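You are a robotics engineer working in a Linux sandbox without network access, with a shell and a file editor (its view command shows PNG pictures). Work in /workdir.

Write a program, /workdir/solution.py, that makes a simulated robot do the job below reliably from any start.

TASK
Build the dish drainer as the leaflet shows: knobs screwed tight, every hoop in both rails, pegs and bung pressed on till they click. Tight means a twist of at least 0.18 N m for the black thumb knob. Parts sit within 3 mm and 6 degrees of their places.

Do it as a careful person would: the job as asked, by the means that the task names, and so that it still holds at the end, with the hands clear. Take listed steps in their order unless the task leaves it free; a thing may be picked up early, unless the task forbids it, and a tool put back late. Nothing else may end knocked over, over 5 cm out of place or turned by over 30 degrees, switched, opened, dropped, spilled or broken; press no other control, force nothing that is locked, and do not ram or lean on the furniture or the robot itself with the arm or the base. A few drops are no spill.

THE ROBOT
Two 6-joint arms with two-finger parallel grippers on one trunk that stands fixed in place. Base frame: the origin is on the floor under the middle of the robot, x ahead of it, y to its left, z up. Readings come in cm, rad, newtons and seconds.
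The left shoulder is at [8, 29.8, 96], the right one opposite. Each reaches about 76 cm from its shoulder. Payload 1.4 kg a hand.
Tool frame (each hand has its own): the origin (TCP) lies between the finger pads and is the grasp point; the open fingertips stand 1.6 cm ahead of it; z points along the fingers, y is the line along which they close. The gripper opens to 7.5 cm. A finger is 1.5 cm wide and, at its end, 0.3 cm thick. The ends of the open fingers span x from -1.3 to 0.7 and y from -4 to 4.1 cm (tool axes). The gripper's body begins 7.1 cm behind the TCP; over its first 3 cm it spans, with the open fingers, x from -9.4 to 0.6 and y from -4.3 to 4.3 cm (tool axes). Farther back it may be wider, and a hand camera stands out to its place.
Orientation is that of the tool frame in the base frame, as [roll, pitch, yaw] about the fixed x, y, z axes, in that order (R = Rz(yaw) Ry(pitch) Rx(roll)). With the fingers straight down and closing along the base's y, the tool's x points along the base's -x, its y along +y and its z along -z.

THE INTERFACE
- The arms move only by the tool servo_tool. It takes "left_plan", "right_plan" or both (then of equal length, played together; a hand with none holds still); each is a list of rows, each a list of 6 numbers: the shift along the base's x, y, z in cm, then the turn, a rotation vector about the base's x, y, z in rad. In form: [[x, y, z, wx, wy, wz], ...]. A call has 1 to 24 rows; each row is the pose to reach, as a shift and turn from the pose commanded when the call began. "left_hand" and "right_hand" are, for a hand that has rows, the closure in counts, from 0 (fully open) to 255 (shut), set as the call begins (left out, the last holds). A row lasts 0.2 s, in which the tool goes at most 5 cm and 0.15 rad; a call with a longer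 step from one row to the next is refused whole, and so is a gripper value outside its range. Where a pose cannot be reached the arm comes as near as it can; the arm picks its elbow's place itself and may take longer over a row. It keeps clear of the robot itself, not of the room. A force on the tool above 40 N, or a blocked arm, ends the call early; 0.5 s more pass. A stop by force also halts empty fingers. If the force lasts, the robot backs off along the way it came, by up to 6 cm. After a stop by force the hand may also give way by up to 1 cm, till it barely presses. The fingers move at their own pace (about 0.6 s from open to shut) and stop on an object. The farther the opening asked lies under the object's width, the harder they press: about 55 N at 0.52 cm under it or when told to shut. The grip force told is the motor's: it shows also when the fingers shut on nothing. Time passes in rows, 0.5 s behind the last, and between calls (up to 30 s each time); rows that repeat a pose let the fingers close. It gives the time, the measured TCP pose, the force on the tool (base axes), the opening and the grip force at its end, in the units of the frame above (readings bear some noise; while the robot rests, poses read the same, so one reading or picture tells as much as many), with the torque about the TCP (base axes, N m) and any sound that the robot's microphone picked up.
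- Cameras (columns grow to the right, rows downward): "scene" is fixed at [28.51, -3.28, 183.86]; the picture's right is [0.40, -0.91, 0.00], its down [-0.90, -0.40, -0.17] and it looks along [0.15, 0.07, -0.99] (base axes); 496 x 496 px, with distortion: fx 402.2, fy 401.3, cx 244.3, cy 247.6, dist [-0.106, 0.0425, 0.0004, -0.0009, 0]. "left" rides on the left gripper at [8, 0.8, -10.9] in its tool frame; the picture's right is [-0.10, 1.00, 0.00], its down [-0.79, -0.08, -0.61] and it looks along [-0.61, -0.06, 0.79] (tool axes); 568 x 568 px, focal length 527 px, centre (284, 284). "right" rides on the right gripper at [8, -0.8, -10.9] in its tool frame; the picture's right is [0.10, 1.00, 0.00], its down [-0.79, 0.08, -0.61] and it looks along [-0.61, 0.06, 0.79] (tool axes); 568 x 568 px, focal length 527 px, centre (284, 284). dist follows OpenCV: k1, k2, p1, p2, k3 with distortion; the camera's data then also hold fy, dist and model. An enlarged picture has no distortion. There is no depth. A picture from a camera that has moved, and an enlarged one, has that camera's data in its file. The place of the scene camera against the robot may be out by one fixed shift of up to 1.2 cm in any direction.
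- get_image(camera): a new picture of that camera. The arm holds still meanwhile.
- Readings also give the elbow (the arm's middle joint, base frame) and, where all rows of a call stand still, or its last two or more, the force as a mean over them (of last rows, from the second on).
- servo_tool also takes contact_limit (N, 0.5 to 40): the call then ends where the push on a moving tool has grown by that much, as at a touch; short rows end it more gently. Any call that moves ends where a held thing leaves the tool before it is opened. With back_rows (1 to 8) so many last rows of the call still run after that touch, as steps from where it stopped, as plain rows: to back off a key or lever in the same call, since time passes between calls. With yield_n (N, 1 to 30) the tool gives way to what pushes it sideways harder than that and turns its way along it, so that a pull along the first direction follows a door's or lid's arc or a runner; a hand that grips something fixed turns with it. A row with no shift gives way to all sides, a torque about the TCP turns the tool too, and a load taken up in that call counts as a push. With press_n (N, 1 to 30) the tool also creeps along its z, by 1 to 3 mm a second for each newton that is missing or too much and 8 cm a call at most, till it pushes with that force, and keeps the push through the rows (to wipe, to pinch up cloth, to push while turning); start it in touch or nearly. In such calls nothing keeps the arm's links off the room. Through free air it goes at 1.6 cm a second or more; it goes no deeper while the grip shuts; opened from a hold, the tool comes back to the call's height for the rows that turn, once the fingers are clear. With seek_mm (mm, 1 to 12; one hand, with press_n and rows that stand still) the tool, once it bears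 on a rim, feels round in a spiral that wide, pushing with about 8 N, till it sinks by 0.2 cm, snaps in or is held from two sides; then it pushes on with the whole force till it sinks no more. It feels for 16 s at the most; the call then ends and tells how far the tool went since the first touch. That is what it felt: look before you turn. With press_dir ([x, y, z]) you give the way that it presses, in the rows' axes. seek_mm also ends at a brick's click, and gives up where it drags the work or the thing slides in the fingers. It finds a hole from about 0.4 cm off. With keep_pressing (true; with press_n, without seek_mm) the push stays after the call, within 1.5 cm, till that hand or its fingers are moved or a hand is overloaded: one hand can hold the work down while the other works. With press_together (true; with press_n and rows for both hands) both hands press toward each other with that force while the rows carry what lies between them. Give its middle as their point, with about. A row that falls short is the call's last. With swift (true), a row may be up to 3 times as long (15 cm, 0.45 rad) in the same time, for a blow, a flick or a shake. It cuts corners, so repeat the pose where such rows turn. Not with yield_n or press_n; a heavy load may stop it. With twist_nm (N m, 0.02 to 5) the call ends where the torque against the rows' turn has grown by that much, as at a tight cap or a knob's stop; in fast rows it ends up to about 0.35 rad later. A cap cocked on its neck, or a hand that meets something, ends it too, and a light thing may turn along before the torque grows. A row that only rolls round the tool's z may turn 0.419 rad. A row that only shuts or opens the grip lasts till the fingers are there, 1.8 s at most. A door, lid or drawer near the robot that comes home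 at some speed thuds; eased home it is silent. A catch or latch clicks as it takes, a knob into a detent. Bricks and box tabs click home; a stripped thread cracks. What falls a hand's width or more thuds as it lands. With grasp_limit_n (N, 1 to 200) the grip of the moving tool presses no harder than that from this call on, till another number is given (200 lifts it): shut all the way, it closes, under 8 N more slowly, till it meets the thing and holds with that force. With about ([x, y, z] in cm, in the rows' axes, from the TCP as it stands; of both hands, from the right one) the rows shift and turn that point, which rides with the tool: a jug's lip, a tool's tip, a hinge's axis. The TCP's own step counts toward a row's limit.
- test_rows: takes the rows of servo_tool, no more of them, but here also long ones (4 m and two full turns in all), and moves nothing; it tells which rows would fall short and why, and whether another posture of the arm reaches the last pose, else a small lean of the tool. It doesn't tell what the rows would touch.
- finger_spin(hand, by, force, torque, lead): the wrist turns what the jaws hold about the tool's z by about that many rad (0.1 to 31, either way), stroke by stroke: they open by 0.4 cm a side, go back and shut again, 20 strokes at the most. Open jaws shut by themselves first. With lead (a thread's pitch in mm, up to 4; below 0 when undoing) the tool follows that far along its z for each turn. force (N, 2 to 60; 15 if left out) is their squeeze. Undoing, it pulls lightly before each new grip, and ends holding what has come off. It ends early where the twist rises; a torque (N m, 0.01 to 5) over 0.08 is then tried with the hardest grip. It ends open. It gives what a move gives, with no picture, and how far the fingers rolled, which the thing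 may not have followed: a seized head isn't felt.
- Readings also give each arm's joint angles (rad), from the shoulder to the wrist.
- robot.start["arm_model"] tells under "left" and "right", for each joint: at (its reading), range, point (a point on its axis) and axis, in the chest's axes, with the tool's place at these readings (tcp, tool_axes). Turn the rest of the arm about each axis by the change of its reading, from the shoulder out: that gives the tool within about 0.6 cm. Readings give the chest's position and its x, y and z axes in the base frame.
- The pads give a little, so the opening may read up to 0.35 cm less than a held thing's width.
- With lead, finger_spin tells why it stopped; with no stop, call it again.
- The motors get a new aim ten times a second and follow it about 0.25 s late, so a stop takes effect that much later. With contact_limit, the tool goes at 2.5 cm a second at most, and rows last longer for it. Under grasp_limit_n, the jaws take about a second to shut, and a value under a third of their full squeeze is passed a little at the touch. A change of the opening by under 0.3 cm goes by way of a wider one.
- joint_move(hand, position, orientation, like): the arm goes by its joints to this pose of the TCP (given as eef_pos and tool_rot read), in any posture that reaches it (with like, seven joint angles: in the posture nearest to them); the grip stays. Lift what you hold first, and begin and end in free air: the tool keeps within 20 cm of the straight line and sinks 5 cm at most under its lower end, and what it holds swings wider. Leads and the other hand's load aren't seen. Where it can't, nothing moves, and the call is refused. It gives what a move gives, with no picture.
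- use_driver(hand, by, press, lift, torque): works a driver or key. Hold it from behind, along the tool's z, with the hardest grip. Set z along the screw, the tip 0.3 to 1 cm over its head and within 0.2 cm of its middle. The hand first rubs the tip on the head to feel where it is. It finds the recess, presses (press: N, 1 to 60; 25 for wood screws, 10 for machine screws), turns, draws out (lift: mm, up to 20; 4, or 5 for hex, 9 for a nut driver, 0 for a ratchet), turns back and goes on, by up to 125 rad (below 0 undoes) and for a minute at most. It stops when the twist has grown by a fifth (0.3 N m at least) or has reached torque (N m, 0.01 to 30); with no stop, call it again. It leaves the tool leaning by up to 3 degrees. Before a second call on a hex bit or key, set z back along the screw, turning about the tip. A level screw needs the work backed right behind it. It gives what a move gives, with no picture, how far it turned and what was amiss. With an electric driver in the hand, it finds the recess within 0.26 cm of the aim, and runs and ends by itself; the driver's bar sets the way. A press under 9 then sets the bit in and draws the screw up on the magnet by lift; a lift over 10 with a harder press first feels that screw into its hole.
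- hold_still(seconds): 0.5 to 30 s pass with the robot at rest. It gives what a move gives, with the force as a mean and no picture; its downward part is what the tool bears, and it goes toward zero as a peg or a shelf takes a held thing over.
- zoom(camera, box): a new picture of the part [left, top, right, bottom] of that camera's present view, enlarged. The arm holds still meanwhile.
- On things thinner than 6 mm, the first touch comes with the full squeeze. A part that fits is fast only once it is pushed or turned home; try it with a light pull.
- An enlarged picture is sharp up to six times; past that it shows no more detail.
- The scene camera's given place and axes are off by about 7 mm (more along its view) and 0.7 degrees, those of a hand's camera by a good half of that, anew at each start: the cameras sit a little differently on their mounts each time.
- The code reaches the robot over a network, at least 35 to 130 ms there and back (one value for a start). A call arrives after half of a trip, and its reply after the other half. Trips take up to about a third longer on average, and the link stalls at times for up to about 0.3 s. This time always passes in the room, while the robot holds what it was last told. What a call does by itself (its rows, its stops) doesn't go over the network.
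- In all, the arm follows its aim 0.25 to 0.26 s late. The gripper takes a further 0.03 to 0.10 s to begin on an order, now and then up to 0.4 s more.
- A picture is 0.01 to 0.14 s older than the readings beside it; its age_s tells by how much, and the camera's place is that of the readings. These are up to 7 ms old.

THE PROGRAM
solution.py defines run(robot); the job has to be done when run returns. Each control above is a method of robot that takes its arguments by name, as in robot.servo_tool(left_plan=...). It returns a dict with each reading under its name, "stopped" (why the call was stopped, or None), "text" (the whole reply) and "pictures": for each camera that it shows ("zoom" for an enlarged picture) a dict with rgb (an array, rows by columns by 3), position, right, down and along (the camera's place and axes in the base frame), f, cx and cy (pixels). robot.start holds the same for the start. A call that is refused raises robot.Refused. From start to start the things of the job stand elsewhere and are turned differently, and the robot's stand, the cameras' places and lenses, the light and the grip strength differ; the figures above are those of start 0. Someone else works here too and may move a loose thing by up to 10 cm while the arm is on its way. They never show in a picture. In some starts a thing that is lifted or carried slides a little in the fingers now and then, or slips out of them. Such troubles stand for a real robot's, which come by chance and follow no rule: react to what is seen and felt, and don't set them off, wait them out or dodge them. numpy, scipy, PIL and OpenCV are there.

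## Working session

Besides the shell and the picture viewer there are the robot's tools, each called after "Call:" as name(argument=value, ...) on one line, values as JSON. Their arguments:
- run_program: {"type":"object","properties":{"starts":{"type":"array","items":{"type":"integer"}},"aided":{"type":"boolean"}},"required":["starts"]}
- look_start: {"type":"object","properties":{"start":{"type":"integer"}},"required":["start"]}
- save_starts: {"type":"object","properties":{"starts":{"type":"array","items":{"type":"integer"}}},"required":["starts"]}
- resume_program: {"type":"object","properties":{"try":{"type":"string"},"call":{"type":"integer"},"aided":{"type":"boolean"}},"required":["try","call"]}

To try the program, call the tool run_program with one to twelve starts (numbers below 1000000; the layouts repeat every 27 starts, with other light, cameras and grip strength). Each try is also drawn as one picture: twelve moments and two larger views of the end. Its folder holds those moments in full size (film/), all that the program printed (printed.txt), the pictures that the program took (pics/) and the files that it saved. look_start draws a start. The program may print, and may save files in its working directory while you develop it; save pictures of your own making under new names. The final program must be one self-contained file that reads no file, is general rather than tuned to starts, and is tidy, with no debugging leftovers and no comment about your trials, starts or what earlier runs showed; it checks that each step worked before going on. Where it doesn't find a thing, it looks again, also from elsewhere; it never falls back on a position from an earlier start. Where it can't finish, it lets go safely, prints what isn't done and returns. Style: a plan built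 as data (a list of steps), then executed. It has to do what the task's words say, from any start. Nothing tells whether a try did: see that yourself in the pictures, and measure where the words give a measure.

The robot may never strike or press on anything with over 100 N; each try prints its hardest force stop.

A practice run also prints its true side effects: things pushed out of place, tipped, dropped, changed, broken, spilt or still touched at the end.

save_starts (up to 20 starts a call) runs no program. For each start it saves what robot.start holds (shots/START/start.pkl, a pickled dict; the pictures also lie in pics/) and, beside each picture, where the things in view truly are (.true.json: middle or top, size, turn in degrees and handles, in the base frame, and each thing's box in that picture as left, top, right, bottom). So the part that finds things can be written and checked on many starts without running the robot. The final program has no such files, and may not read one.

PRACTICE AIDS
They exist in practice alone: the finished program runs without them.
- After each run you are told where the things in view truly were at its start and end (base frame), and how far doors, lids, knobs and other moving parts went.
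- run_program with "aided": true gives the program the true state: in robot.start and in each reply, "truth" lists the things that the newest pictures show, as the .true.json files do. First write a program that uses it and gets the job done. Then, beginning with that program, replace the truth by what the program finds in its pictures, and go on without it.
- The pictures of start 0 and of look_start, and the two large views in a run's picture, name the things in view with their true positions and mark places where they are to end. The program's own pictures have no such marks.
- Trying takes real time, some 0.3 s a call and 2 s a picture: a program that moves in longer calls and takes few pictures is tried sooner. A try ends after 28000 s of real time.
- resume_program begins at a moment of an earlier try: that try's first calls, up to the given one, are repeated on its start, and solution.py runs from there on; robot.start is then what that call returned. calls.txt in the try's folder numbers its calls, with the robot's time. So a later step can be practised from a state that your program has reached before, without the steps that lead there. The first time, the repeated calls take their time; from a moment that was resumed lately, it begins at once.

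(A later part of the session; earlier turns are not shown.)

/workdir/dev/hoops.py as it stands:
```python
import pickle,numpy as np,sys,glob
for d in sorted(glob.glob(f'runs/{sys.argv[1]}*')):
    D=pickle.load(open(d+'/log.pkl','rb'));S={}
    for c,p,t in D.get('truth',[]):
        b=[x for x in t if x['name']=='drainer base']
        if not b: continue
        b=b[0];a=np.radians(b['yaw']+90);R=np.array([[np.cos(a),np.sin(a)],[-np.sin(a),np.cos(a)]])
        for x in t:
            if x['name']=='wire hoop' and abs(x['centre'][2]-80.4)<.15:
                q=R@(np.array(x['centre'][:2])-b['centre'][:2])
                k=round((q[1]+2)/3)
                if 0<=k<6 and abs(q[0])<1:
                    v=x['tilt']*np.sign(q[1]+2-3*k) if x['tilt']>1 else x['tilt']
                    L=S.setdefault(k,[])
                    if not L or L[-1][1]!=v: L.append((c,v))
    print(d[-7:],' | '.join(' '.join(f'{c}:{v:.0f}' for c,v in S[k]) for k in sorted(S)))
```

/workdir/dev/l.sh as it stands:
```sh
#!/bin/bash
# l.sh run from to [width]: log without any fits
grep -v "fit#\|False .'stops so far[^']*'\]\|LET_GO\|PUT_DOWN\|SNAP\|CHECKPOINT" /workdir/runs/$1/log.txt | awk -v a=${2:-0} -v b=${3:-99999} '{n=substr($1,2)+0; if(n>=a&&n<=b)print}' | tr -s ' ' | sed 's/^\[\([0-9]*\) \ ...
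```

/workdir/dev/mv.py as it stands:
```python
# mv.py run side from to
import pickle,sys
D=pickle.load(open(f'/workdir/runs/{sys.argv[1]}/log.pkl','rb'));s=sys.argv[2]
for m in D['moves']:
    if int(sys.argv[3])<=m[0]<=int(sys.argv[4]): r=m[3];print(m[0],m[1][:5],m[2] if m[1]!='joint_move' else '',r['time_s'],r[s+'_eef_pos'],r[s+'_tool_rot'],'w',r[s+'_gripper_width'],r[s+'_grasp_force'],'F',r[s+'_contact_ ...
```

Call:
run_program(starts=[70,57,56,108,109,88,89,91,92,94,96,86], aided=true)

```text
start 70: the program ran to its end; ended at 2751 s after 1376 calls; force stops 0; side effects: none; picture: runs/033_start70/film.png
truly, at the start (base frame, cm): drainer base middle [52.1, -1.0, 76.5], turned -90.0 degrees; beech rail middle [31.6, 3.9, 75.7], turned -90.0 degrees; beech rail middle [37.6, 3.9, 75.7], turned -90.0 degrees; wire hoop middle [34.9, 29.9, 80.2], turned -90.0 degrees; wire hoop middle [39.5, 29.9, 80.2], turned -90.0 degrees; wire hoop middle [44.1, 30.0, 80.2], turned -90.0 degrees; wire hoop middle [48.7, 30.0, 80.2], turned -90.0 degrees; wire hoop middle [53.3, 30.0, 80.2], turned -90.0 degrees; wire hoop middle [57.9, 30.0, 80.2], turned -90.0 degrees; cutlery cup middle [49.6, -26.4, 78.7], turned -14.0 degrees; cutlery divider middle [43.7, -47.2, 75.9], turned 28.0 degrees; black thumb knob middle [26.5, -1.4, 74.9], turned 144.0 degrees; black thumb knob middle [26.4, -34.9, 75.3], turned 93.0 degrees; black thumb knob middle [29.5, -23.5, 75.6], turned -162.0 degrees; black thumb knob middle [28.8, -17.2, 75.6], turned -171.0 degrees; glass peg middle [33.9, -35.5, 79.4], turned -90.0 degrees
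truly, at the end (base frame, cm): drainer base middle [45.3, -2.8, 76.5], turned -86.0 degrees; beech rail middle [39.9, 2.4, 76.3], turned -86.0 degrees; beech rail middle [49.8, 3.1, 76.3], turned -86.0 degrees; wire hoop middle [45.4, -4.6, 80.4], turned -176.0 degrees; wire hoop middle [45.2, -1.7, 80.4], turned -175.0 degrees; wire hoop middle [44.9, 1.3, 80.4], turned -175.0 degrees; wire hoop middle [44.7, 4.3, 80.4], turned -175.0 degrees; wire hoop middle [44.5, 7.3, 80.4], turned -175.0 degrees; wire hoop middle [44.3, 10.2, 80.4], turned -175.0 degrees; cutlery cup middle [51.5, -17.0, 79.3], turned 9.0 degrees; cutlery divider middle [51.4, -16.9, 80.6], turned 94.0 degrees; black thumb knob middle [49.0, 14.5, 78.2], turned -78.0 degrees; black thumb knob middle [50.7, -8.4, 78.2], turned -15.0 degrees; black thumb knob middle [39.0, 13.8, 78.2], turned 61.0 degrees; black thumb knob middle [40.7, -9.1, 78.2], turned -89.0 degrees; glass peg middle [46.1, -13.6, 80.0], turned -26.0 degrees
mount knob 3: the right arm was stopped: out of reach
The dish drainer is built.
calls 1376 pics 324 sim 2751.4 real 3038 cpu 250

start 57: the program ran to its end; ended at 2496 s after 1262 calls; force stops 0; side effects: none; picture: runs/033_start57/film.png
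truly, at the start (base frame, cm): drainer base middle [57.0, 11.0, 76.5], turned -90.0 degrees; beech rail middle [31.0, 17.0, 75.0], turned -91.0 degrees; beech rail middle [42.5, 16.0, 75.7], turned -90.0 degrees; wire hoop middle [39.8, 42.0, 80.2], turned -90.0 degrees; wire hoop middle [44.4, 42.0, 80.2], turned -90.0 degrees; wire hoop middle [49.0, 42.0, 80.2], turned -90.0 degrees; wire hoop middle [53.6, 42.0, 80.2], turned -90.0 degrees; wire hoop middle [58.2, 42.0, 80.2], turned -90.0 degrees; wire hoop middle [62.8, 42.0, 80.2], turned -90.0 degrees; cutlery cup middle [42.1, -2.9, 78.7], turned -2.0 degrees; cutlery divider middle [38.4, -15.3, 79.6], turned 20.0 degrees; black thumb knob middle [60.4, -27.0, 75.6], turned -96.0 degrees; black thumb knob middle [38.7, -36.4, 74.9], turned -125.0 degrees; black thumb knob middle [70.0, -16.8, 75.2], turned 129.0 degrees; black thumb knob middle [30.9, -8.4, 75.3], turned -89.0 degrees; glass peg middle [46.5, -36.4, 75.1], turned 0.0 degrees
truly, at the end (base frame, cm): drainer base middle [41.0, 11.4, 76.5], turned -91.0 degrees; beech rail middle [36.1, 17.0, 76.3], turned -91.0 degrees; beech rail middle [46.1, 16.8, 76.3], turned -91.0 degrees; wire hoop middle [40.9, 9.4, 80.4], turned 179.0 degrees; wire hoop middle [41.0, 12.4, 80.4], turned 179.0 degrees; wire hoop middle [41.1, 15.5, 80.4], turned 179.0 degrees; wire hoop middle [41.1, 18.5, 80.4], turned 179.0 degrees; wire hoop middle [41.2, 21.4, 80.4], turned 179.0 degrees; wire hoop middle [41.3, 24.6, 80.4], turned 179.0 degrees; cutlery cup middle [45.8, -3.4, 79.3], turned -19.0 degrees; cutlery divider middle [45.7, -3.4, 80.6], turned 0.0 degrees; black thumb knob middle [45.8, 5.2, 78.2], turned 40.0 degrees; black thumb knob middle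 [36.4, 28.5, 78.2], turned -116.0 degrees; black thumb knob middle [35.8, 5.5, 78.2], turned -68.0 degrees; black thumb knob middle [46.4, 28.2, 78.2], turned -90.0 degrees; glass peg middle [34.9, 0.7, 80.0], turned 92.0 degrees
mount knob 3: the knob has moved
mount knob 3: the knob has moved
mount knob 3: the knob has moved
The dish drainer is built.
calls 1262 pics 323 sim 2496.1 real 2676 cpu 248

start 56: the program ran to its end; ended at 1687 s after 821 calls; force stops 0; side effects: none; picture: runs/033_start56/film.png
truly, at the start (base frame, cm): drainer base middle [60.9, 3.4, 76.5], turned -90.0 degrees; beech rail middle [37.4, 12.8, 75.7], turned -96.0 degrees; beech rail middle [46.4, 8.4, 75.7], turned -90.0 degrees; wire hoop middle [43.7, 34.4, 80.2], turned -90.0 degrees; wire hoop middle [48.3, 34.4, 80.2], turned -90.0 degrees; wire hoop middle [52.9, 34.4, 80.2], turned -90.0 degrees; wire hoop middle [57.5, 34.4, 80.2], turned -90.0 degrees; wire hoop middle [62.1, 34.4, 80.2], turned -90.0 degrees; wire hoop middle [66.7, 34.4, 80.2], turned -90.0 degrees; cutlery cup middle [74.4, -25.9, 78.5], turned -151.0 degrees; cutlery divider middle [61.3, -28.5, 79.6], turned 41.0 degrees; black thumb knob middle [48.0, -15.6, 75.6], turned -17.0 degrees; black thumb knob middle [43.2, -18.2, 75.6], turned 16.0 degrees; black thumb knob middle [37.6, -11.5, 75.6], turned -84.0 degrees; black thumb knob middle [54.9, -19.8, 75.6], turned -169.0 degrees; glass peg middle [38.5, -31.6, 79.4], turned -57.0 degrees
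truly, at the end (base frame, cm): drainer base middle [44.5, -6.2, 76.5], turned -91.0 degrees; beech rail middle [39.5, -0.6, 76.3], turned -91.0 degrees; beech rail middle [49.5, -0.8, 76.3], turned -91.0 degrees; wire hoop middle [43.7, 34.4, 80.2], turned -90.0 degrees; wire hoop middle [48.3, 34.4, 80.2], turned -90.0 degrees; wire hoop middle [52.9, 34.4, 80.2], turned -90.0 degrees; wire hoop middle [57.5, 34.4, 80.2], turned -90.0 degrees; wire hoop middle [62.1, 34.4, 80.2], turned -90.0 degrees; wire hoop middle [66.7, 34.4, 80.2], turned -90.0 degrees; cutlery cup middle [74.4, -25.9, 78.5], turned -151.0 degrees; cutlery divider middle [61.3, -28.5, 79.6], turned 41.0 degrees; black thumb knob middle [49.3, -12.3, 78.2], turned 55.0 degrees; black thumb knob middle [39.8, 10.9, 78.2], turned -156.0 degrees; black thumb knob middle [39.3, -12.1, 78.6], turned 55.0 degrees; black thumb knob middle [49.8, 10.7, 78.2], turned 153.0 degrees; glass peg middle [38.5, -31.6, 79.4], turned -57.0 degrees
bring the base within reach: the knob has moved
mount knob 4: the base has moved
mount knob 4: the base has moved
mount knob 4: the base has moved
mount knob 4: the base has moved
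mount knob 4: the base has moved
Not done: mount knob 4, mount bung 1, mount hoop 1, mount hoop 2, mount hoop 3, mount hoop 4, mount hoop 5, mount hoop 6, mount cup 1, mount divider 1, mount peg 1, mount peg 2, mount peg 3
calls 821 pics 199 sim 1686.7 real 1852 cpu 151

start 108: the program ran to its end; ended at 2126 s after 1107 calls; force stops 0; side effects: none; picture: runs/033_start108/film.png
truly, at the start (base frame, cm): drainer base middle [57.0, 11.0, 76.5], turned -90.0 degrees; beech rail middle [31.1, 25.7, 75.0], turned 91.0 degrees; beech rail middle [41.0, 13.6, 75.7], turned 106.0 degrees; wire hoop middle [39.8, 42.0, 80.2], turned -90.0 degrees; wire hoop middle [44.4, 42.0, 80.2], turned -90.0 degrees; wire hoop middle [49.0, 42.0, 80.2], turned -90.0 degrees; wire hoop middle [53.6, 42.0, 80.2], turned -90.0 degrees; wire hoop middle [58.2, 42.0, 80.2], turned -90.0 degrees; wire hoop middle [62.8, 42.0, 80.2], turned -90.0 degrees; cutlery cup middle [60.5, -24.4, 78.7], turned -116.0 degrees; cutlery divider middle [48.8, -37.4, 78.9], turned 144.0 degrees; black thumb knob middle [34.0, -15.4, 75.6], turned 89.0 degrees; black thumb knob middle [56.9, -31.3, 75.0], turned -179.0 degrees; black thumb knob middle [38.8, -19.2, 75.6], turned 41.0 degrees; glass peg middle [33.9, -24.7, 79.4], turned 9.0 degrees; glass peg middle [33.4, 2.8, 79.4], turned 2.0 degrees
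truly, at the end (base frame, cm): drainer base middle [40.1, 11.5, 76.5], turned -92.0 degrees; beech rail middle [35.3, 17.1, 76.3], turned 88.0 degrees; beech rail middle [45.3, 16.8, 76.3], turned 88.0 degrees; wire hoop middle [40.1, 9.5, 80.4], turned 179.0 degrees; wire hoop middle [40.2, 12.6, 80.4], turned 179.0 degrees; wire hoop middle [40.3, 15.7, 80.4], turned 178.0 degrees; wire hoop middle [40.3, 18.2, 80.4], turned 178.0 degrees; wire hoop middle [40.4, 21.6, 80.4], turned 178.0 degrees; wire hoop middle [40.5, 24.2, 80.4], turned 178.0 degrees; cutlery cup middle [44.8, -3.3, 79.3], turned -92.0 degrees; cutlery divider middle [44.8, -3.3, 80.6], turned 178.0 degrees; black thumb knob middle [35.7, 28.6, 78.2], turned -145.0 degrees; black thumb knob middle [45.6, 28.3, 78.2], turned 48.0 degrees; black thumb knob middle [34.9, 5.6, 78.2], turned -42.0 degrees; black thumb knob middle [44.9, 5.3, 78.2], turned 101.0 degrees; glass peg middle [34.0, 0.8, 80.0], turned 68.0 degrees
bring the base within reach: the left arm was stopped: stopped in row 1 (left hand): the held thing left the tool; the commanded pose is now the measured one
mount rail 1: the left arm was stopped: stopped in row 3 (left hand): the held thing left the tool; the commanded pose is now the measured one
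The dish drainer is built.
calls 1107 pics 271 sim 2126.3 real 2394 cpu 196

start 109: the program ran to its end; ended at 2190 s after 1139 calls; force stops 0; side effects: none; picture: runs/033_start109/film.png
truly, at the start (base frame, cm): drainer base middle [57.0, 11.0, 76.5], turned -90.0 degrees; beech rail middle [36.5, 16.0, 75.7], turned -90.0 degrees; beech rail middle [42.5, 16.0, 75.7], turned -90.0 degrees; wire hoop middle [39.8, 42.0, 80.2], turned -90.0 degrees; wire hoop middle [44.4, 42.0, 80.2], turned -90.0 degrees; wire hoop middle [49.0, 42.0, 80.2], turned -90.0 degrees; wire hoop middle [53.6, 42.0, 80.2], turned -90.0 degrees; wire hoop middle [58.2, 42.0, 80.2], turned -90.0 degrees; wire hoop middle [62.8, 42.0, 80.2], turned -90.0 degrees; cutlery cup middle [50.2, -28.5, 78.7], turned 69.0 degrees; cutlery divider middle [40.1, -17.3, 79.6], turned -80.0 degrees; black thumb knob middle [44.0, 0.1, 75.6], turned 155.0 degrees; black thumb knob middle [43.2, -26.5, 75.6], turned -113.0 degrees; black thumb knob middle [40.8, -32.4, 74.9], turned -110.0 degrees; black thumb knob middle [39.2, -8.9, 75.6], turned 57.0 degrees; glass peg middle [33.5, -24.4, 79.4], turned -169.0 degrees
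truly, at the end (base frame, cm): drainer base middle [40.7, 12.2, 76.5], turned -90.0 degrees; beech rail middle [45.7, 17.7, 76.3], turned -90.0 degrees; beech rail middle [35.7, 17.7, 76.3], turned -90.0 degrees; wire hoop middle [40.7, 10.2, 80.4], turned -180.0 degrees; wire hoop middle [40.7, 13.1, 80.4], turned -180.0 degrees; wire hoop middle [40.7, 16.0, 80.4], turned -180.0 degrees; wire hoop middle [40.7, 19.2, 80.4], turned -180.0 degrees; wire hoop middle [40.6, 21.9, 80.4], turned 180.0 degrees; wire hoop middle [40.6, 25.2, 80.4], turned -180.0 degrees; cutlery cup middle [45.9, -2.5, 79.3], turned 100.0 degrees; cutlery divider middle [45.9, -2.5, 80.6], turned -90.0 degrees; black thumb knob middle [45.6, 29.2, 78.2], turned -38.0 degrees; black thumb knob middle [35.6, 29.1, 78.2], turned -100.0 degrees; black thumb knob middle [45.7, 6.2, 78.2], turned -52.0 degrees; black thumb knob middle [35.7, 6.1, 78.2], turned -64.0 degrees; glass peg middle [35.0, -4.3, 80.0], turned -144.0 degrees
The dish drainer is built.
calls 1139 pics 281 sim 2190.0 real 2455 cpu 204

start 88: the program ran to its end; ended at 2412 s after 1079 calls; force stops 0; side effects: none; picture: runs/033_start88/film.png
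truly, at the start (base frame, cm): drainer base middle [54.4, 5.0, 76.5], turned -89.0 degrees; beech rail middle [31.5, 11.0, 75.7], turned -90.0 degrees; beech rail middle [37.5, 11.0, 75.7], turned -90.0 degrees; wire hoop middle [34.8, 37.0, 80.2], turned -90.0 degrees; wire hoop middle [39.4, 37.0, 80.2], turned -90.0 degrees; wire hoop middle [44.0, 37.0, 80.2], turned -90.0 degrees; wire hoop middle [48.6, 37.0, 80.2], turned -90.0 degrees; wire hoop middle [53.2, 37.0, 80.2], turned -90.0 degrees; wire hoop middle [57.8, 37.0, 80.2], turned -90.0 degrees; cutlery cup middle [65.4, -28.3, 78.5], turned -180.0 degrees; cutlery divider middle [44.4, -32.5, 79.6], turned 126.0 degrees; black thumb knob middle [26.5, 10.9, 74.9], turned -53.0 degrees; black thumb knob middle [31.0, -39.8, 74.9], turned -158.0 degrees; black thumb knob middle [39.0, -21.5, 75.6], turned -16.0 degrees; black thumb knob middle [26.0, -22.8, 74.9], turned -48.0 degrees; glass peg middle [37.3, -40.2, 78.7], turned -64.0 degrees
truly, at the end (base frame, cm): drainer base middle [43.5, -1.9, 76.5], turned -91.0 degrees; beech rail middle [38.5, 3.7, 76.3], turned -91.0 degrees; beech rail middle [48.5, 3.6, 76.3], turned -91.0 degrees; wire hoop middle [43.4, -4.0, 80.4], turned 180.0 degrees; wire hoop middle [43.4, -0.8, 80.4], turned 180.0 degrees; wire hoop middle [43.5, 2.2, 80.4], turned 180.0 degrees; wire hoop middle [43.5, 5.1, 80.4], turned 179.0 degrees; wire hoop middle [43.6, 8.2, 80.4], turned 180.0 degrees; wire hoop middle [57.7, 37.0, 80.2], turned -90.0 degrees; cutlery cup middle [65.4, -28.3, 78.5], turned -180.0 degrees; cutlery divider middle [44.4, -32.5, 79.6], turned 126.0 degrees; black thumb knob middle [48.6, 15.1, 78.2], turned 79.0 degrees; black thumb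 knob middle [48.4, -7.9, 78.2], turned 100.0 degrees; black thumb knob middle [38.4, -7.8, 78.2], turned -46.0 degrees; black thumb knob middle [38.6, 15.2, 78.2], turned 57.0 degrees; glass peg middle [37.3, -40.2, 78.7], turned -64.0 degrees
mount knob 2: the fingers met something on their way to the knob
mount hoop 6: the hoop cannot be gripped where it lies
mount hoop 6: the hoop cannot be gripped where it lies
mount hoop 6: the hoop cannot be gripped where it lies
mount hoop 6: the hoop cannot be gripped where it lies
mount hoop 6: the hoop cannot be gripped where it lies
Not done: mount hoop 6, mount cup 1, mount divider 1, mount peg 1, mount peg 2, mount peg 3
calls 1079 pics 308 sim 2411.8 real 2688 cpu 374

start 89: the program ran to its end; ended at 2111 s after 1042 calls; force stops 0; side effects: none; picture: runs/033_start89/film.png
truly, at the start (base frame, cm): drainer base middle [57.1, 3.0, 76.5], turned -89.0 degrees; beech rail middle [36.5, 7.7, 75.7], turned -89.0 degrees; beech rail middle [42.5, 7.8, 75.7], turned -89.0 degrees; wire hoop middle [39.5, 33.8, 80.2], turned -89.0 degrees; wire hoop middle [44.1, 33.8, 80.2], turned -89.0 degrees; wire hoop middle [48.7, 33.9, 80.2], turned -89.0 degrees; wire hoop middle [53.3, 34.0, 80.2], turned -89.0 degrees; wire hoop middle [57.9, 34.0, 80.2], turned -89.0 degrees; wire hoop middle [62.5, 34.1, 80.2], turned -89.0 degrees; cutlery cup middle [37.6, -31.0, 78.7], turned -15.0 degrees; cutlery divider middle [54.8, -22.9, 79.6], turned -73.0 degrees; black thumb knob middle [32.3, -24.2, 75.2], turned 105.0 degrees; black thumb knob middle [43.4, -47.0, 74.9], turned 90.0 degrees; black thumb knob middle [31.3, -9.8, 74.9], turned -12.0 degrees; black thumb knob middle [56.6, -30.5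, 75.6], turned 30.0 degrees; glass peg middle [36.0, -14.2, 79.4], turned 13.0 degrees
truly, at the end (base frame, cm): drainer base middle [40.5, 0.4, 76.5], turned -93.0 degrees; beech rail middle [45.8, 5.7, 76.3], turned -93.0 degrees; beech rail middle [35.8, 6.2, 76.3], turned -93.0 degrees; wire hoop middle [40.4, -1.5, 80.4], turned 177.0 degrees; wire hoop middle [40.6, 1.6, 80.4], turned 177.0 degrees; wire hoop middle [40.8, 4.6, 80.4], turned 177.0 degrees; wire hoop middle [40.9, 7.6, 80.4], turned 177.0 degrees; wire hoop middle [41.0, 10.4, 80.4], turned 177.0 degrees; wire hoop middle [41.2, 13.5, 80.4], turned 177.0 degrees; cutlery cup middle [44.9, -14.5, 79.3], turned 14.0 degrees; cutlery divider middle [44.8, -14.4, 80.6], turned -93.0 degrees; black thumb knob middle [46.4, 17.2, 78.2], turned 122.0 degrees; black thumb knob middle [45.2, -5.8, 78.2], turned -156.0 degrees; black thumb knob middle [36.4, 17.7, 78.2], turned 55.0 degrees; black thumb knob middle [35.2, -5.3, 78.2], turned -101.0 degrees; glass peg middle [43.5, -28.4, 79.4], turned -19.0 degrees
mount peg 1: the fingers missed the peg
mount peg 1: the fingers missed the peg
mount peg 1: the fingers missed the peg
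mount peg 1: the fingers missed the peg
mount peg 1: the fingers missed the peg
Not done: mount peg 1, mount peg 2, mount peg 3
calls 1042 pics 260 sim 2110.7 real 2324 cpu 207

start 91: the program ran to its end; ended at 2240 s after 1113 calls; force stops 0; side effects: none; picture: runs/033_start91/film.png
truly, at the start (base frame, cm): drainer base middle [52.0, 11.0, 76.5], turned -90.0 degrees; beech rail middle [31.5, 16.0, 75.7], turned -90.0 degrees; beech rail middle [37.5, 16.0, 75.7], turned -90.0 degrees; wire hoop middle [34.8, 42.0, 80.2], turned -90.0 degrees; wire hoop middle [39.4, 42.0, 80.2], turned -90.0 degrees; wire hoop middle [44.0, 42.0, 80.2], turned -90.0 degrees; wire hoop middle [48.6, 42.0, 80.2], turned -90.0 degrees; wire hoop middle [53.2, 42.0, 80.2], turned -90.0 degrees; wire hoop middle [57.8, 42.0, 80.2], turned -90.0 degrees; cutlery cup middle [33.7, -10.3, 78.7], turned -16.0 degrees; cutlery divider middle [48.0, -14.4, 79.6], turned -13.0 degrees; black thumb knob middle [27.0, 24.5, 75.2], turned -157.0 degrees; black thumb knob middle [48.1, -20.4, 75.6], turned -72.0 degrees; black thumb knob middle [26.1, -13.4, 74.9], turned -98.0 degrees; black thumb knob middle [28.9, -17.7, 75.6], turned -177.0 degrees; glass peg middle [41.8, -16.2, 79.4], turned 94.0 degrees
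truly, at the end (base frame, cm): drainer base middle [39.7, 9.4, 76.5], turned -94.0 degrees; beech rail middle [35.1, 15.3, 76.3], turned -94.0 degrees; beech rail middle [45.0, 14.6, 76.3], turned -94.0 degrees; wire hoop middle [39.5, 7.3, 80.4], turned 176.0 degrees; wire hoop middle [39.7, 10.5, 80.4], turned 177.0 degrees; wire hoop middle [39.9, 13.5, 80.4], turned 176.0 degrees; wire hoop middle [40.2, 16.6, 80.4], turned 176.0 degrees; wire hoop middle [40.4, 19.7, 80.4], turned 176.0 degrees; wire hoop middle [40.6, 22.6, 80.4], turned 176.0 degrees; cutlery cup middle [43.9, -5.5, 79.3], turned -10.0 degrees; cutlery divider middle [43.8, -5.5, 80.6], turned -4.0 degrees; black thumb knob middle [45.8, 26.1, 78.2], turned -112.0 degrees; black thumb knob middle [34.3, 3.8, 78.2], turned 51.0 degrees; black thumb knob middle [35.8, 26.7, 78.2], turned 112.0 degrees; black thumb knob middle [44.3, 3.1, 78.2], turned 114.0 degrees; glass peg middle [39.0, -1.3, 80.0], turned 124.0 degrees
The dish drainer is built.
calls 1113 pics 276 sim 2239.8 real 2532 cpu 240

start 92: the program ran to its end; ended at 2123 s after 1047 calls; force stops 0; side effects: none; picture: runs/033_start92/film.png
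truly, at the start (base frame, cm): drainer base middle [52.0, 6.0, 76.5], turned -90.0 degrees; beech rail middle [31.5, 11.0, 75.7], turned -90.0 degrees; beech rail middle [37.5, 11.0, 75.7], turned -90.0 degrees; wire hoop middle [34.8, 37.0, 80.2], turned -90.0 degrees; wire hoop middle [39.4, 37.0, 80.2], turned -90.0 degrees; wire hoop middle [44.0, 37.0, 80.2], turned -90.0 degrees; wire hoop middle [48.6, 37.0, 80.2], turned -90.0 degrees; wire hoop middle [53.2, 37.0, 80.2], turned -90.0 degrees; wire hoop middle [57.8, 37.0, 80.2], turned -90.0 degrees; cutlery cup middle [50.1, -41.8, 78.0], turned 39.0 degrees; cutlery divider middle [48.7, -23.1, 79.6], turned -105.0 degrees; black thumb knob middle [41.4, -28.8, 75.6], turned -76.0 degrees; black thumb knob middle [35.4, -30.2, 75.6], turned 100.0 degrees; black thumb knob middle [36.3, -39.8, 74.9], turned -61.0 degrees; black thumb knob middle [26.9, 1.2, 75.2], turned -83.0 degrees; glass peg middle [32.7, -15.5, 79.4], turned -120.0 degrees
truly, at the end (base frame, cm): drainer base middle [37.0, 2.4, 76.5], turned -98.0 degrees; beech rail middle [42.7, 7.2, 76.3], turned -98.0 degrees; beech rail middle [32.8, 8.6, 76.3], turned -98.0 degrees; wire hoop middle [36.7, 0.5, 80.4], turned 173.0 degrees; wire hoop middle [37.2, 3.5, 80.4], turned 173.0 degrees; wire hoop middle [37.5, 6.5, 80.4], turned 173.0 degrees; wire hoop middle [38.0, 9.4, 80.4], turned 173.0 degrees; wire hoop middle [38.3, 12.6, 80.4], turned 172.0 degrees; wire hoop middle [38.8, 15.5, 80.4], turned 172.0 degrees; cutlery cup middle [40.1, -12.7, 79.3], turned 81.0 degrees; cutlery divider middle [40.0, -12.8, 80.6], turned -97.0 degrees; black thumb knob middle [31.2, -2.9, 78.2], turned -52.0 degrees; black thumb knob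 middle [34.3, 19.9, 78.2], turned -177.0 degrees; black thumb knob middle [41.1, -4.2, 78.2], turned -141.0 degrees; black thumb knob middle [44.2, 18.6, 78.2], turned 80.0 degrees; glass peg middle [29.8, -7.5, 80.0], turned -87.0 degrees
The dish drainer is built.
calls 1047 pics 261 sim 2122.6 real 2412 cpu 200

start 94: the program ran to its end; ended at 2150 s after 1059 calls; force stops 0; side effects: none; picture: runs/033_start94/film.png
truly, at the start (base frame, cm): drainer base middle [56.1, 5.2, 76.5], turned -89.0 degrees; beech rail middle [35.5, 9.9, 75.7], turned -89.0 degrees; beech rail middle [41.5, 10.0, 75.7], turned -89.0 degrees; wire hoop middle [38.5, 35.9, 80.2], turned -89.0 degrees; wire hoop middle [43.1, 36.0, 80.2], turned -89.0 degrees; wire hoop middle [47.7, 36.0, 80.2], turned -89.0 degrees; wire hoop middle [52.3, 36.1, 80.2], turned -89.0 degrees; wire hoop middle [56.9, 36.2, 80.2], turned -89.0 degrees; wire hoop middle [61.5, 36.2, 80.2], turned -89.0 degrees; cutlery cup middle [63.8, -21.6, 78.7], turned -89.0 degrees; cutlery divider middle [54.8, -28.8, 79.6], turned 17.0 degrees; black thumb knob middle [30.7, -16.7, 74.9], turned -120.0 degrees; black thumb knob middle [51.6, -43.5, 74.9], turned -48.0 degrees; black thumb knob middle [30.9, -27.2, 75.3], turned -99.0 degrees; black thumb knob middle [45.6, -25.2, 75.6], turned -42.0 degrees; glass peg middle [65.3, -31.4, 79.4], turned 67.0 degrees
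truly, at the end (base frame, cm): drainer base middle [42.4, -2.0, 76.5], turned -93.0 degrees; beech rail middle [37.6, 3.7, 76.3], turned -93.0 degrees; beech rail middle [47.6, 3.3, 76.3], turned -93.0 degrees; wire hoop middle [42.3, -4.1, 80.4], turned 178.0 degrees; wire hoop middle [42.4, -0.9, 80.4], turned 178.0 degrees; wire hoop middle [42.6, 2.1, 80.4], turned 178.0 degrees; wire hoop middle [42.7, 5.1, 80.4], turned 178.0 degrees; wire hoop middle [42.8, 8.1, 80.4], turned 178.0 degrees; wire hoop middle [43.0, 11.0, 80.4], turned 178.0 degrees; cutlery cup middle [46.9, -16.9, 79.3], turned -168.0 degrees; cutlery divider middle [46.8, -16.9, 80.6], turned 87.0 degrees; black thumb knob middle [47.1, -8.2, 78.2], turned 29.0 degrees; black thumb knob middle [37.1, -7.8, 78.2], turned 58.0 degrees; black thumb knob middle [48.1, 14.8, 78.2], turned -14.0 degrees; black thumb knob middle [38.2, 15.2, 78.2], turned -80.0 degrees; glass peg middle [36.1, -12.5, 80.0], turned 151.0 degrees
The dish drainer is built.
calls 1059 pics 262 sim 2149.6 real 2410 cpu 202

start 96: the program ran to its end; ended at 2031 s after 1030 calls; force stops 0; side effects: none; picture: runs/033_start96/film.png
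truly, at the start (base frame, cm): drainer base middle [52.0, 11.0, 76.5], turned -90.0 degrees; beech rail middle [31.5, 16.0, 75.7], turned -90.0 degrees; beech rail middle [37.7, 7.6, 75.7], turned 92.0 degrees; wire hoop middle [34.8, 42.0, 80.2], turned -90.0 degrees; wire hoop middle [39.4, 42.0, 80.2], turned -90.0 degrees; wire hoop middle [44.0, 42.0, 80.2], turned -90.0 degrees; wire hoop middle [48.6, 42.0, 80.2], turned -90.0 degrees; wire hoop middle [53.2, 42.0, 80.2], turned -90.0 degrees; wire hoop middle [57.8, 42.0, 80.2], turned -90.0 degrees; cutlery cup middle [65.7, -17.5, 78.4], turned 96.0 degrees; cutlery divider middle [52.7, -35.1, 78.9], turned -139.0 degrees; black thumb knob middle [28.4, -25.1, 75.6], turned 161.0 degrees; black thumb knob middle [40.9, -29.8, 75.6], turned -20.0 degrees; black thumb knob middle [34.0, -14.5, 75.6], turned 173.0 degrees; black thumb knob middle [28.2, -15.3, 75.6], turned 138.0 degrees; glass peg middle [51.2, -20.7, 79.4], turned -98.0 degrees
truly, at the end (base frame, cm): drainer base middle [39.1, 10.4, 76.5], turned -92.0 degrees; beech rail middle [44.3, 15.7, 76.3], turned -92.0 degrees; beech rail middle [34.3, 16.0, 76.3], turned 88.0 degrees; wire hoop middle [39.1, 8.5, 80.4], turned 178.0 degrees; wire hoop middle [39.2, 11.4, 80.4], turned 178.0 degrees; wire hoop middle [39.2, 14.3, 80.4], turned 178.0 degrees; wire hoop middle [39.4, 17.5, 80.4], turned 178.0 degrees; wire hoop middle [39.6, 20.4, 80.4], turned 179.0 degrees; wire hoop middle [39.6, 23.4, 80.4], turned 178.0 degrees; cutlery cup middle [43.7, -4.4, 79.3], turned 163.0 degrees; cutlery divider middle [43.7, -4.4, 80.6], turned -92.0 degrees; black thumb knob middle [43.9, 4.2, 78.2], turned 45.0 degrees; black thumb knob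 middle [33.9, 4.5, 78.2], turned -178.0 degrees; black thumb knob middle [34.8, 27.5, 78.2], turned 174.0 degrees; black thumb knob middle [44.8, 27.2, 78.2], turned 61.0 degrees; glass peg middle [32.8, -5.9, 80.0], turned -84.0 degrees
The dish drainer is built.
calls 1030 pics 253 sim 2030.5 real 2236 cpu 171

start 86: the program ran to its end; ended at 2633 s after 1237 calls; force stops 0; side effects: none; picture: runs/033_start86/film.png
truly, at the start (base frame, cm): drainer base middle [52.0, 1.0, 76.5], turned -90.0 degrees; beech rail middle [31.1, 10.8, 75.7], turned 95.0 degrees; beech rail middle [37.5, 6.0, 75.7], turned -90.0 degrees; wire hoop middle [34.8, 32.0, 80.2], turned -90.0 degrees; wire hoop middle [39.4, 32.0, 80.2], turned -90.0 degrees; wire hoop middle [44.0, 32.0, 80.2], turned -90.0 degrees; wire hoop middle [48.6, 32.0, 80.2], turned -90.0 degrees; wire hoop middle [53.2, 32.0, 80.2], turned -90.0 degrees; wire hoop middle [57.8, 32.0, 80.2], turned -90.0 degrees; cutlery cup middle [58.8, -24.3, 78.7], turned 151.0 degrees; cutlery divider middle [56.7, -38.6, 79.6], turned -3.0 degrees; black thumb knob middle [33.8, -10.4, 75.6], turned -73.0 degrees; black thumb knob middle [54.6, -32.5, 75.6], turned -16.0 degrees; black thumb knob middle [72.3, -26.8, 74.9], turned 46.0 degrees; black thumb knob middle [25.9, -31.1, 74.9], turned 100.0 degrees; glass peg middle [29.4, -20.3, 79.4], turned 140.0 degrees
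truly, at the end (base frame, cm): drainer base middle [40.8, -1.0, 76.5], turned -91.0 degrees; beech rail middle [36.0, 4.7, 76.3], turned 89.0 degrees; beech rail middle [46.0, 4.4, 76.3], turned -91.0 degrees; wire hoop middle [40.8, -3.1, 80.4], turned 179.0 degrees; wire hoop middle [39.4, 32.0, 80.2], turned -90.0 degrees; wire hoop middle [44.0, 32.0, 80.2], turned -90.0 degrees; wire hoop middle [40.9, 0.1, 80.4], turned 179.0 degrees; wire hoop middle [40.9, 3.1, 80.4], turned 179.0 degrees; wire hoop middle [41.0, 5.9, 80.4], turned 179.0 degrees; cutlery cup middle [41.4, -35.7, 78.7], turned 147.0 degrees; cutlery divider middle [56.7, -38.6, 79.6], turned -3.0 degrees; black thumb knob middle [36.2, 16.2, 78.2], turned 8.0 degrees; black thumb knob middle [45.7, -7.1, 78.2], turned 7.0 degrees; black thumb knob middle [35.7, -6.8, 78.2], turned -13.0 degrees; black thumb knob middle [46.2, 15.9, 78.2], turned -103.0 degrees; glass peg middle [34.1, -46.5, 78.7], turned -169.0 degrees
mount knob 4: a peg is not to be found
mount hoop 5: the hoop cannot be gripped where it lies
mount hoop 5: the hoop cannot be gripped where it lies
mount hoop 5: the hoop cannot be gripped where it lies
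mount hoop 5: the hoop cannot be gripped where it lies
mount hoop 5: the hoop cannot be gripped where it lies
Not done: mount hoop 5, mount hoop 6, mount cup 1, mount divider 1, mount peg 1, mount peg 2, mount peg 3
calls 1237 pics 356 sim 2633.2 real 3138 cpu 322
```

```bash
cd /workdir
python dev/hoops.py 033; dev/l.sh 033_start56 730 790 150 | grep -v "turn " | tail -32; grep "track_base" runs/033_start56/log.txt | tail -10 | cut -c1-150
```

```text
tart108 847:0 1058:1 | 871:1 | 893:1 896:3 | 918:1 921:-4 | 947:1 | 970:0 973:-3
tart109 877:1 | 898:1 | 922:-2 987:-3 | 954:1 | 984:0 987:-3 1062:-4 | 1010:0 1013:1
start56 
start57 975:1 | 1000:1 1003:0 1177:1 | 1024:1 | 1049:1 1152:2 | 1076:0 | 1102:0 1105:2
start70 1059:0 1062:2 | 1084:1 | 1112:1 | 1134:1 | 1158:1 | 1185:1 1188:0 1314:1
start86 982:-2 | 1060:0 1090:1 | 1090:1 | 1115:1 1119:-2
start88 790:0 794:-2 | 819:1 | 843:1 | 864:1 | 894:1
start89 742:1 | 766:1 | 791:1 797:2 | 818:1 821:2 | 843:1 | 873:1 876:0
start91 814:0 817:-2 | 843:0 1111:1 | 865:1 | 896:2 | 922:1 926:3 1027:4 | 950:1 953:3
start92 756:1 759:0 | 784:1 | 808:1 | 833:1 | 859:0 863:3 | 885:1 888:3
start94 749:1 931:-2 | 777:0 781:1 | 803:1 | 831:1 | 854:0 858:1 | 888:0
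start96 768:1 | 789:1 | 816:1 | 841:2 | 866:1 869:0 | 890:0 1006:1
730 p173 enter True [0.01 0. 0.56] hold [-0.17 -0.01 -0.15 0.02 -1.44 -0.] F [-3.6 -2.7 7.1] 0.04 
731 p173 REGRIP right 
734 p174 TROUBLE in regrip the base has moved
734 p174 RECOVER
737 p174 CHECK_BASE
740 p175 INSPECT knob@[40.79 -12.02 79.61] T1 
744 p177 -> [0.01 -0.01 0.57 0.08 0.02 -0.]
744 p177 GRASP knob@[40.96 -12.15 77.87] T0 move(right c=1.6 g=0.00 z0=[0. 0. -1.] to [40.96 -12.15 77.31] x1=[-0.88 -0.48 -0.])
752 p179 REGRIP right 
755 p180 TROUBLE in regrip the base has moved
755 p180 RECOVER
757 p180 CHECK_BASE
760 p181 INSPECT knob@[41.03 -11.94 77.71] T0 
765 p183 -> [-0.01 -0.02 0.55 0.13 0.01 0.]
765 p183 GRASP knob@[40.9 -12.05 77.86] T0 move(right c=1.6 g=0.00 z0=[0. 0. -1.] to [40.9 -12.05 77.31] x1=[-0.88 -0.48 -0.])
773 p185 REGRIP right 
776 p186 TROUBLE in regrip the base has moved
776 p186 RECOVER
778 p186 CHECK_BASE
781 p187 INSPECT knob@[40.94 -12.11 77.66] T0 
785 p189 -> [0.01 -0. 0.51 0.05 0.02 0.]
785 p189 GRASP knob@[41. -12.11 77.81] T0 move(right c=1.6 g=0.00 z0=[0. 0. -1.] to [41. -12.11 77.31] x1=[-0.88 -0.48 -0.])
[811 p197 1662s]   fit#2054 track_base Assembly s=0.69 n=217 at [46.11 -6.27 74.62] d=[ 0.    0.   -0.    0.   -0.03 -0.  ]
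[817 p198 1675s]   fit#2056 track_base Assembly s=0.32 n=110 at [46.02 -6.1  74.66] d=[-0.09  0.18  0.04  0.13  0.1   0.1 ]
[817 p198 1675s]   fit#2057 track_base Assembly s=0.14 n=156 at [45.97 -7.55 74.63] d=[-0.11  0.23  0.01  0.    0.09  0.26]
[817 p198 1675s]   fit#2058 track_base Assembly s=0.12 n=131 at [45.91 -7.13 74.54] d=[-0.18  0.14 -0.07  0.01  0.   -0.04]
[817 p198 1675s]   fit#2059 track_base Assembly s=0.20 n=118 at [45.95 -6.59 74.62] d=[-0.15  0.18  0.01 -0.02  0.17  1.19]
[817 p198 1675s]   fit#2060 track_base Assembly s=0.34 n=111 at [46.   -6.07 74.64] d=[-0.11  0.2   0.03  0.06  0.12  0.26]
[817 p198 1675s]   fit#2061 track_base Assembly s=0.33 n=111 at [46.   -6.05 74.66] d=[-0.13 -0.28  0.04  0.03  0.12  0.33]
[817 p198 1675s]   fit#2062 track_base Assembly s=0.22 n=102 at [45.98 -5.42 74.63] d=[-0.15 -0.15  0.02 -0.02  0.12  0.6 ]
[817 p198 1675s]   fit#2063 track_base Assembly s=0.17 n=109 at [46.   -5.06 74.61] d=[-0.15 -0.29  0.   -0.03  0.1   0.36]
[817 p198 1675s]   fit#2064 track_base Assembly s=0.33 n=110 at [46.01 -6.07 74.66] d=[0.01 0.01 0.02 0.04 0.09 0.01]
```

```bash
cd /workdir; for r in 88 86; do grep -n "=====\|AUDIT\|SURVEY\|TROUBLE" runs/033_start$r/log.txt | sed -n '/knob 1/,$p' | cut -d: -f2- | tr -s ' ' | cut -c1-90 | head -30; done; dev/l.sh 033_start88 985 1030 | head -20; dev/l.sh 033_start89 940 985 200 | head -20
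```

```text
[310 p86 684s] ===== mount knob 1
[397 p102 858s] ===== mount knob 2
[409 p105 894s] TROUBLE in grasp the fingers met something on their way to the knob
[518 p126 1114s] ===== mount knob 3
[608 p142 1308s] ===== mount knob 4
[694 p158 1488s] ===== mount bung 1
[716 p164 1527s] ===== mount hoop 1
[729 p168 1561s] SURVEY
[794 p194 1700s] ===== mount hoop 2
[819 p201 1744s] ===== mount hoop 3
[843 p208 1787s] ===== mount hoop 4
[870 p216 1833s] ===== mount hoop 5
[894 p223 1875s] ===== mount hoop 6
[932 p236 1988s] SURVEY
[985 p260 2136s] SURVEY
[1027 p280 2255s] SURVEY
[1078 p307 2404s] ===== take the hands away
[272 p79 593s] ===== mount knob 1
[378 p99 805s] ===== mount knob 2
[482 p119 1010s] ===== mount knob 3
[587 p139 1222s] ===== mount knob 4
[598 p144 1246s] SURVEY
[676 p174 1402s] TROUBLE in survey a peg is not to be found
[678 p175 1407s] SURVEY
[896 p236 1864s] ===== mount bung 1
[954 p251 1986s] ===== mount hoop 1
[986 p260 2048s] ===== mount hoop 2
[996 p264 2074s] SURVEY
[1060 p290 2218s] ===== mount hoop 3
[1090 p299 2279s] ===== mount hoop 4
[1123 p309 2338s] ===== mount hoop 5
[1132 p313 2362s] SURVEY
[1236 p355 2626s] ===== take the hands away
985 p260 -> False
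985 p260 SURVEY
1016 p276 EXAMINE hoop@[50.02 47.47 73.71] T90
1027 p280 -> False
1027 p280 SURVEY
945 p231 CHECK_BASE
948 p232 EXAMINE peg@[38.09 -41.51 74.44] T95
953 p234 EXAMINE peg@[37.65 -41.74 74.5] T95
957 p236 SET_ASIDE peg@[37.77 -41.78 74.44] T95 
957 p236 GRASP peg@[37.77 -41.78 74.44] T95 move(right c=15.7 g=9.00 z0=[0.29 -0.38 -0.88] to [40.27 -34.49 75.14] x1=[-0.25 0.87 0.42])
964 p238 TROUBLE in grasp the fingers missed the peg
964 p238 RECOVER
968 p238 CHECK_BASE
971 p239 EXAMINE peg@[38.09 -41.6 74.42] T95
975 p241 EXAMINE peg@[37.91 -41.64 74.44] T95
979 p243 SET_ASIDE peg@[37.78 -41.8 74.44] T95 
979 p243 GRASP peg@[37.78 -41.8 74.44] T95 move(right c=15.6 g=9.00 z0=[0.29 -0.38 -0.88] to [40.27 -34.49 75.14] x1=[-0.25 0.87 0.42])
```

```bash
cd /workdir; python dev/mv.py 033_start89 right 960 964 | cut -c1-140; grep "^\[96[0-3] .*match peg" runs/033_start89/log.txt | tail -3 | cut -c1-140; echo; dev/l.sh 033_start88 716 792 | head -12 | cut -c1-100; for p in 165 166 224 225; do grep " p$p .*match hoop" runs/033_start88/log.txt | sort -t= -k2 -r | head -1 | cut -c1-140; done;  dev/l.sh 033_start86 587 680 | head; for p in 261 262 310 311; do grep " p$p .*match hoop" runs/033_start86/log.txt | sort -t= -k2 -r | head -1 | cut -c1-140; done; dev/l.sh 033_start86 954 1130 | grep "EXAMINE\|GRASP" | cut -c1-70
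```

```text
961 servo {} 1933.9 [38.41, -42.15, 75.74] [-2.904, -0.361, -1.473] w 3.47 0.1 F [-4.0, -0.9, 2.4]  
963 servo {} 1935.2 [38.6, -42.11, 75.43] [-2.904, -0.363, -1.473] w 3.47 0.0 F [-3.6, -0.5, 4.0]  
964 servo {'right_hand': 255} 1936.4 [38.64, -42.15, 75.44] [-2.899, -0.365, -1.482] w 2.66 57.3 F [-2.4, -0.3, 4.6]  
[962 p238 1934s]   fit#2895 match peg s=0.57 n=114 at [ 38.16 -41.59  74.65] d=[ 0.13  0.02  0.01 -0.02 -0.07 -0.26]
[962 p238 1934s]   fit#2896 match peg s=0.57 n=115 at [ 38.15 -41.59  74.64] d=[ 0.13  0.02  0.   -0.02 -0.08 -0.22]
[962 p238 1934s]   fit#2897 match peg s=0.59 n=113 at [ 38.15 -41.6   74.66] d=[-0.01 -0.01  0.02 -0.01 -0.09  0.02]

716 p164 INSPECT bung@[41.44 -17.5 76.17] T0 v188
716 p164 -> [0.02 0.01 0.08 -0.01 0.13 0.01]
716 p164 ===== mount hoop 1
716 p164 EXAMINE hoop@[29.87 38.31 73.57] T1
729 p168 -> False
729 p168 SURVEY
765 p186 EXAMINE hoop@[34.47 38.31 73.6] T1
769 p187 GRASP hoop@[34.29 38.42 73.49] T3 move(left c=3.1 g=0.25 z0=[0.41 0.14 -0.9] to [42.16 -2.8
780 p190 sight [-0.54 0.21 4.34 -0.54 0.15 4.41] hold [-0.1 -0.21 0.1 1.16 -0.45 -0.06] F [9.9 -7.4 
782 p191 sight [-0.06 0.01 3.42 -0.06 -0.05 3.41] hold [-0.11 -0.23 0.09 1.28 -0.53 -0.09] F [1.3 -1
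784 p191 ready [-0.16 0.08 2.46 -0.16 0.1 2.53]
786 p191 enter True [-0.08 -0.04 0.68 -0.08 -0.01 0.71] hold [-0.11 -0.23 0.09 1.28 -0.53 -0.09] F [
[721 p165 1537s]   fit#2138 match hoop s=0.24 n=188 at [29.37 38.28 73.71] d=[ 0.12 -0.38  0.11  1.01 -0.    3.21]
[723 p166 1542s]   fit#2175 match hoop s=0.29 n=157 at [28.13 36.1  73.31] d=[-0.    0.02 -0.02  0.27  0.19 -0.  ]
[897 p224 1880s]   fit#2877 match hoop s=0.46 n=191 at [51.6  37.14 74.1 ] d=[ 0.2  -0.02  0.04 -7.84  1.04  0.53]
[900 p225 1889s]   fit#2915 match hoop s=0.41 n=89 at [56.77 30.35 73.31] d=[-0.01 -0.01  0.04 -0.34 -0.07 -0.04]
587 p139 INSPECT knob@[47.05 -5.65 75.86] T0 v163
587 p139 -> [0.02 0. 0.03 -0.02 0.15 -0.]
587 p139 ===== mount knob 4
587 p139 EXAMINE knob@[72.71 -26.01 72.17] T2
590 p140 SET_ASIDE knob@[72.53 -25.89 72.43] T0 
590 p140 -> False
590 p140 EXAMINE peg@[63.99 -30.52 72.78] T0
598 p144 -> False
598 p144 SURVEY
676 p174 TROUBLE in survey a peg is not to be found
[989 p261 2054s]   fit#2595 match hoop s=0.55 n=42 at [56.68 47.03 73.24] d=[ 0.41 -0.5  -0.08  0.12 -0.29 -1.32]
[992 p262 2062s]   fit#2625 match hoop s=0.41 n=80 at [54.64 39.35 73.31] d=[-0.27 -1.12 -0.01 -0.16 -0.18  2.56]
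[1126 p310 2344s]   fit#3357 match hoop s=0.27 n=116 at [70.24 26.44 72.83] d=[ 0.4  -0.34  0.21  0.26  0.59 -0.52]
[1128 p311 2350s]   fit#3380 match hoop s=0.56 n=36 at [53.96 21.7  72.9 ] d=[-0.    0.35 -0.42  0.75  0.18 -1.01]
954 p251 EXAMINE hoop@[37.92 33.5 73.24] T3
961 p253 GRASP hoop@[36.33 34.85 73.51] T8 move(left c=3.1 g=0.00 z0=[
986 p260 EXAMINE hoop@[42.52 33.48 73.31] T3
1034 p282 EXAMINE hoop@[47.12 33.46 73.37] T3
1038 p284 GRASP hoop@[48.43 33.63 73.24] T6 move(left c=4.6 g=0.00 z0=
1060 p290 EXAMINE hoop@[51.72 33.43 73.44] T3
1068 p293 GRASP hoop@[54.04 33.52 73.4] T1 move(left c=5.4 g=0.00 z0=[
1090 p299 EXAMINE hoop@[56.32 33.41 73.5] T3
1096 p301 GRASP hoop@[58.86 33.91 73.52] T3 move(left c=4.9 g=0.00 z0=
1123 p309 EXAMINE hoop@[60.92 33.39 73.57] T3
```

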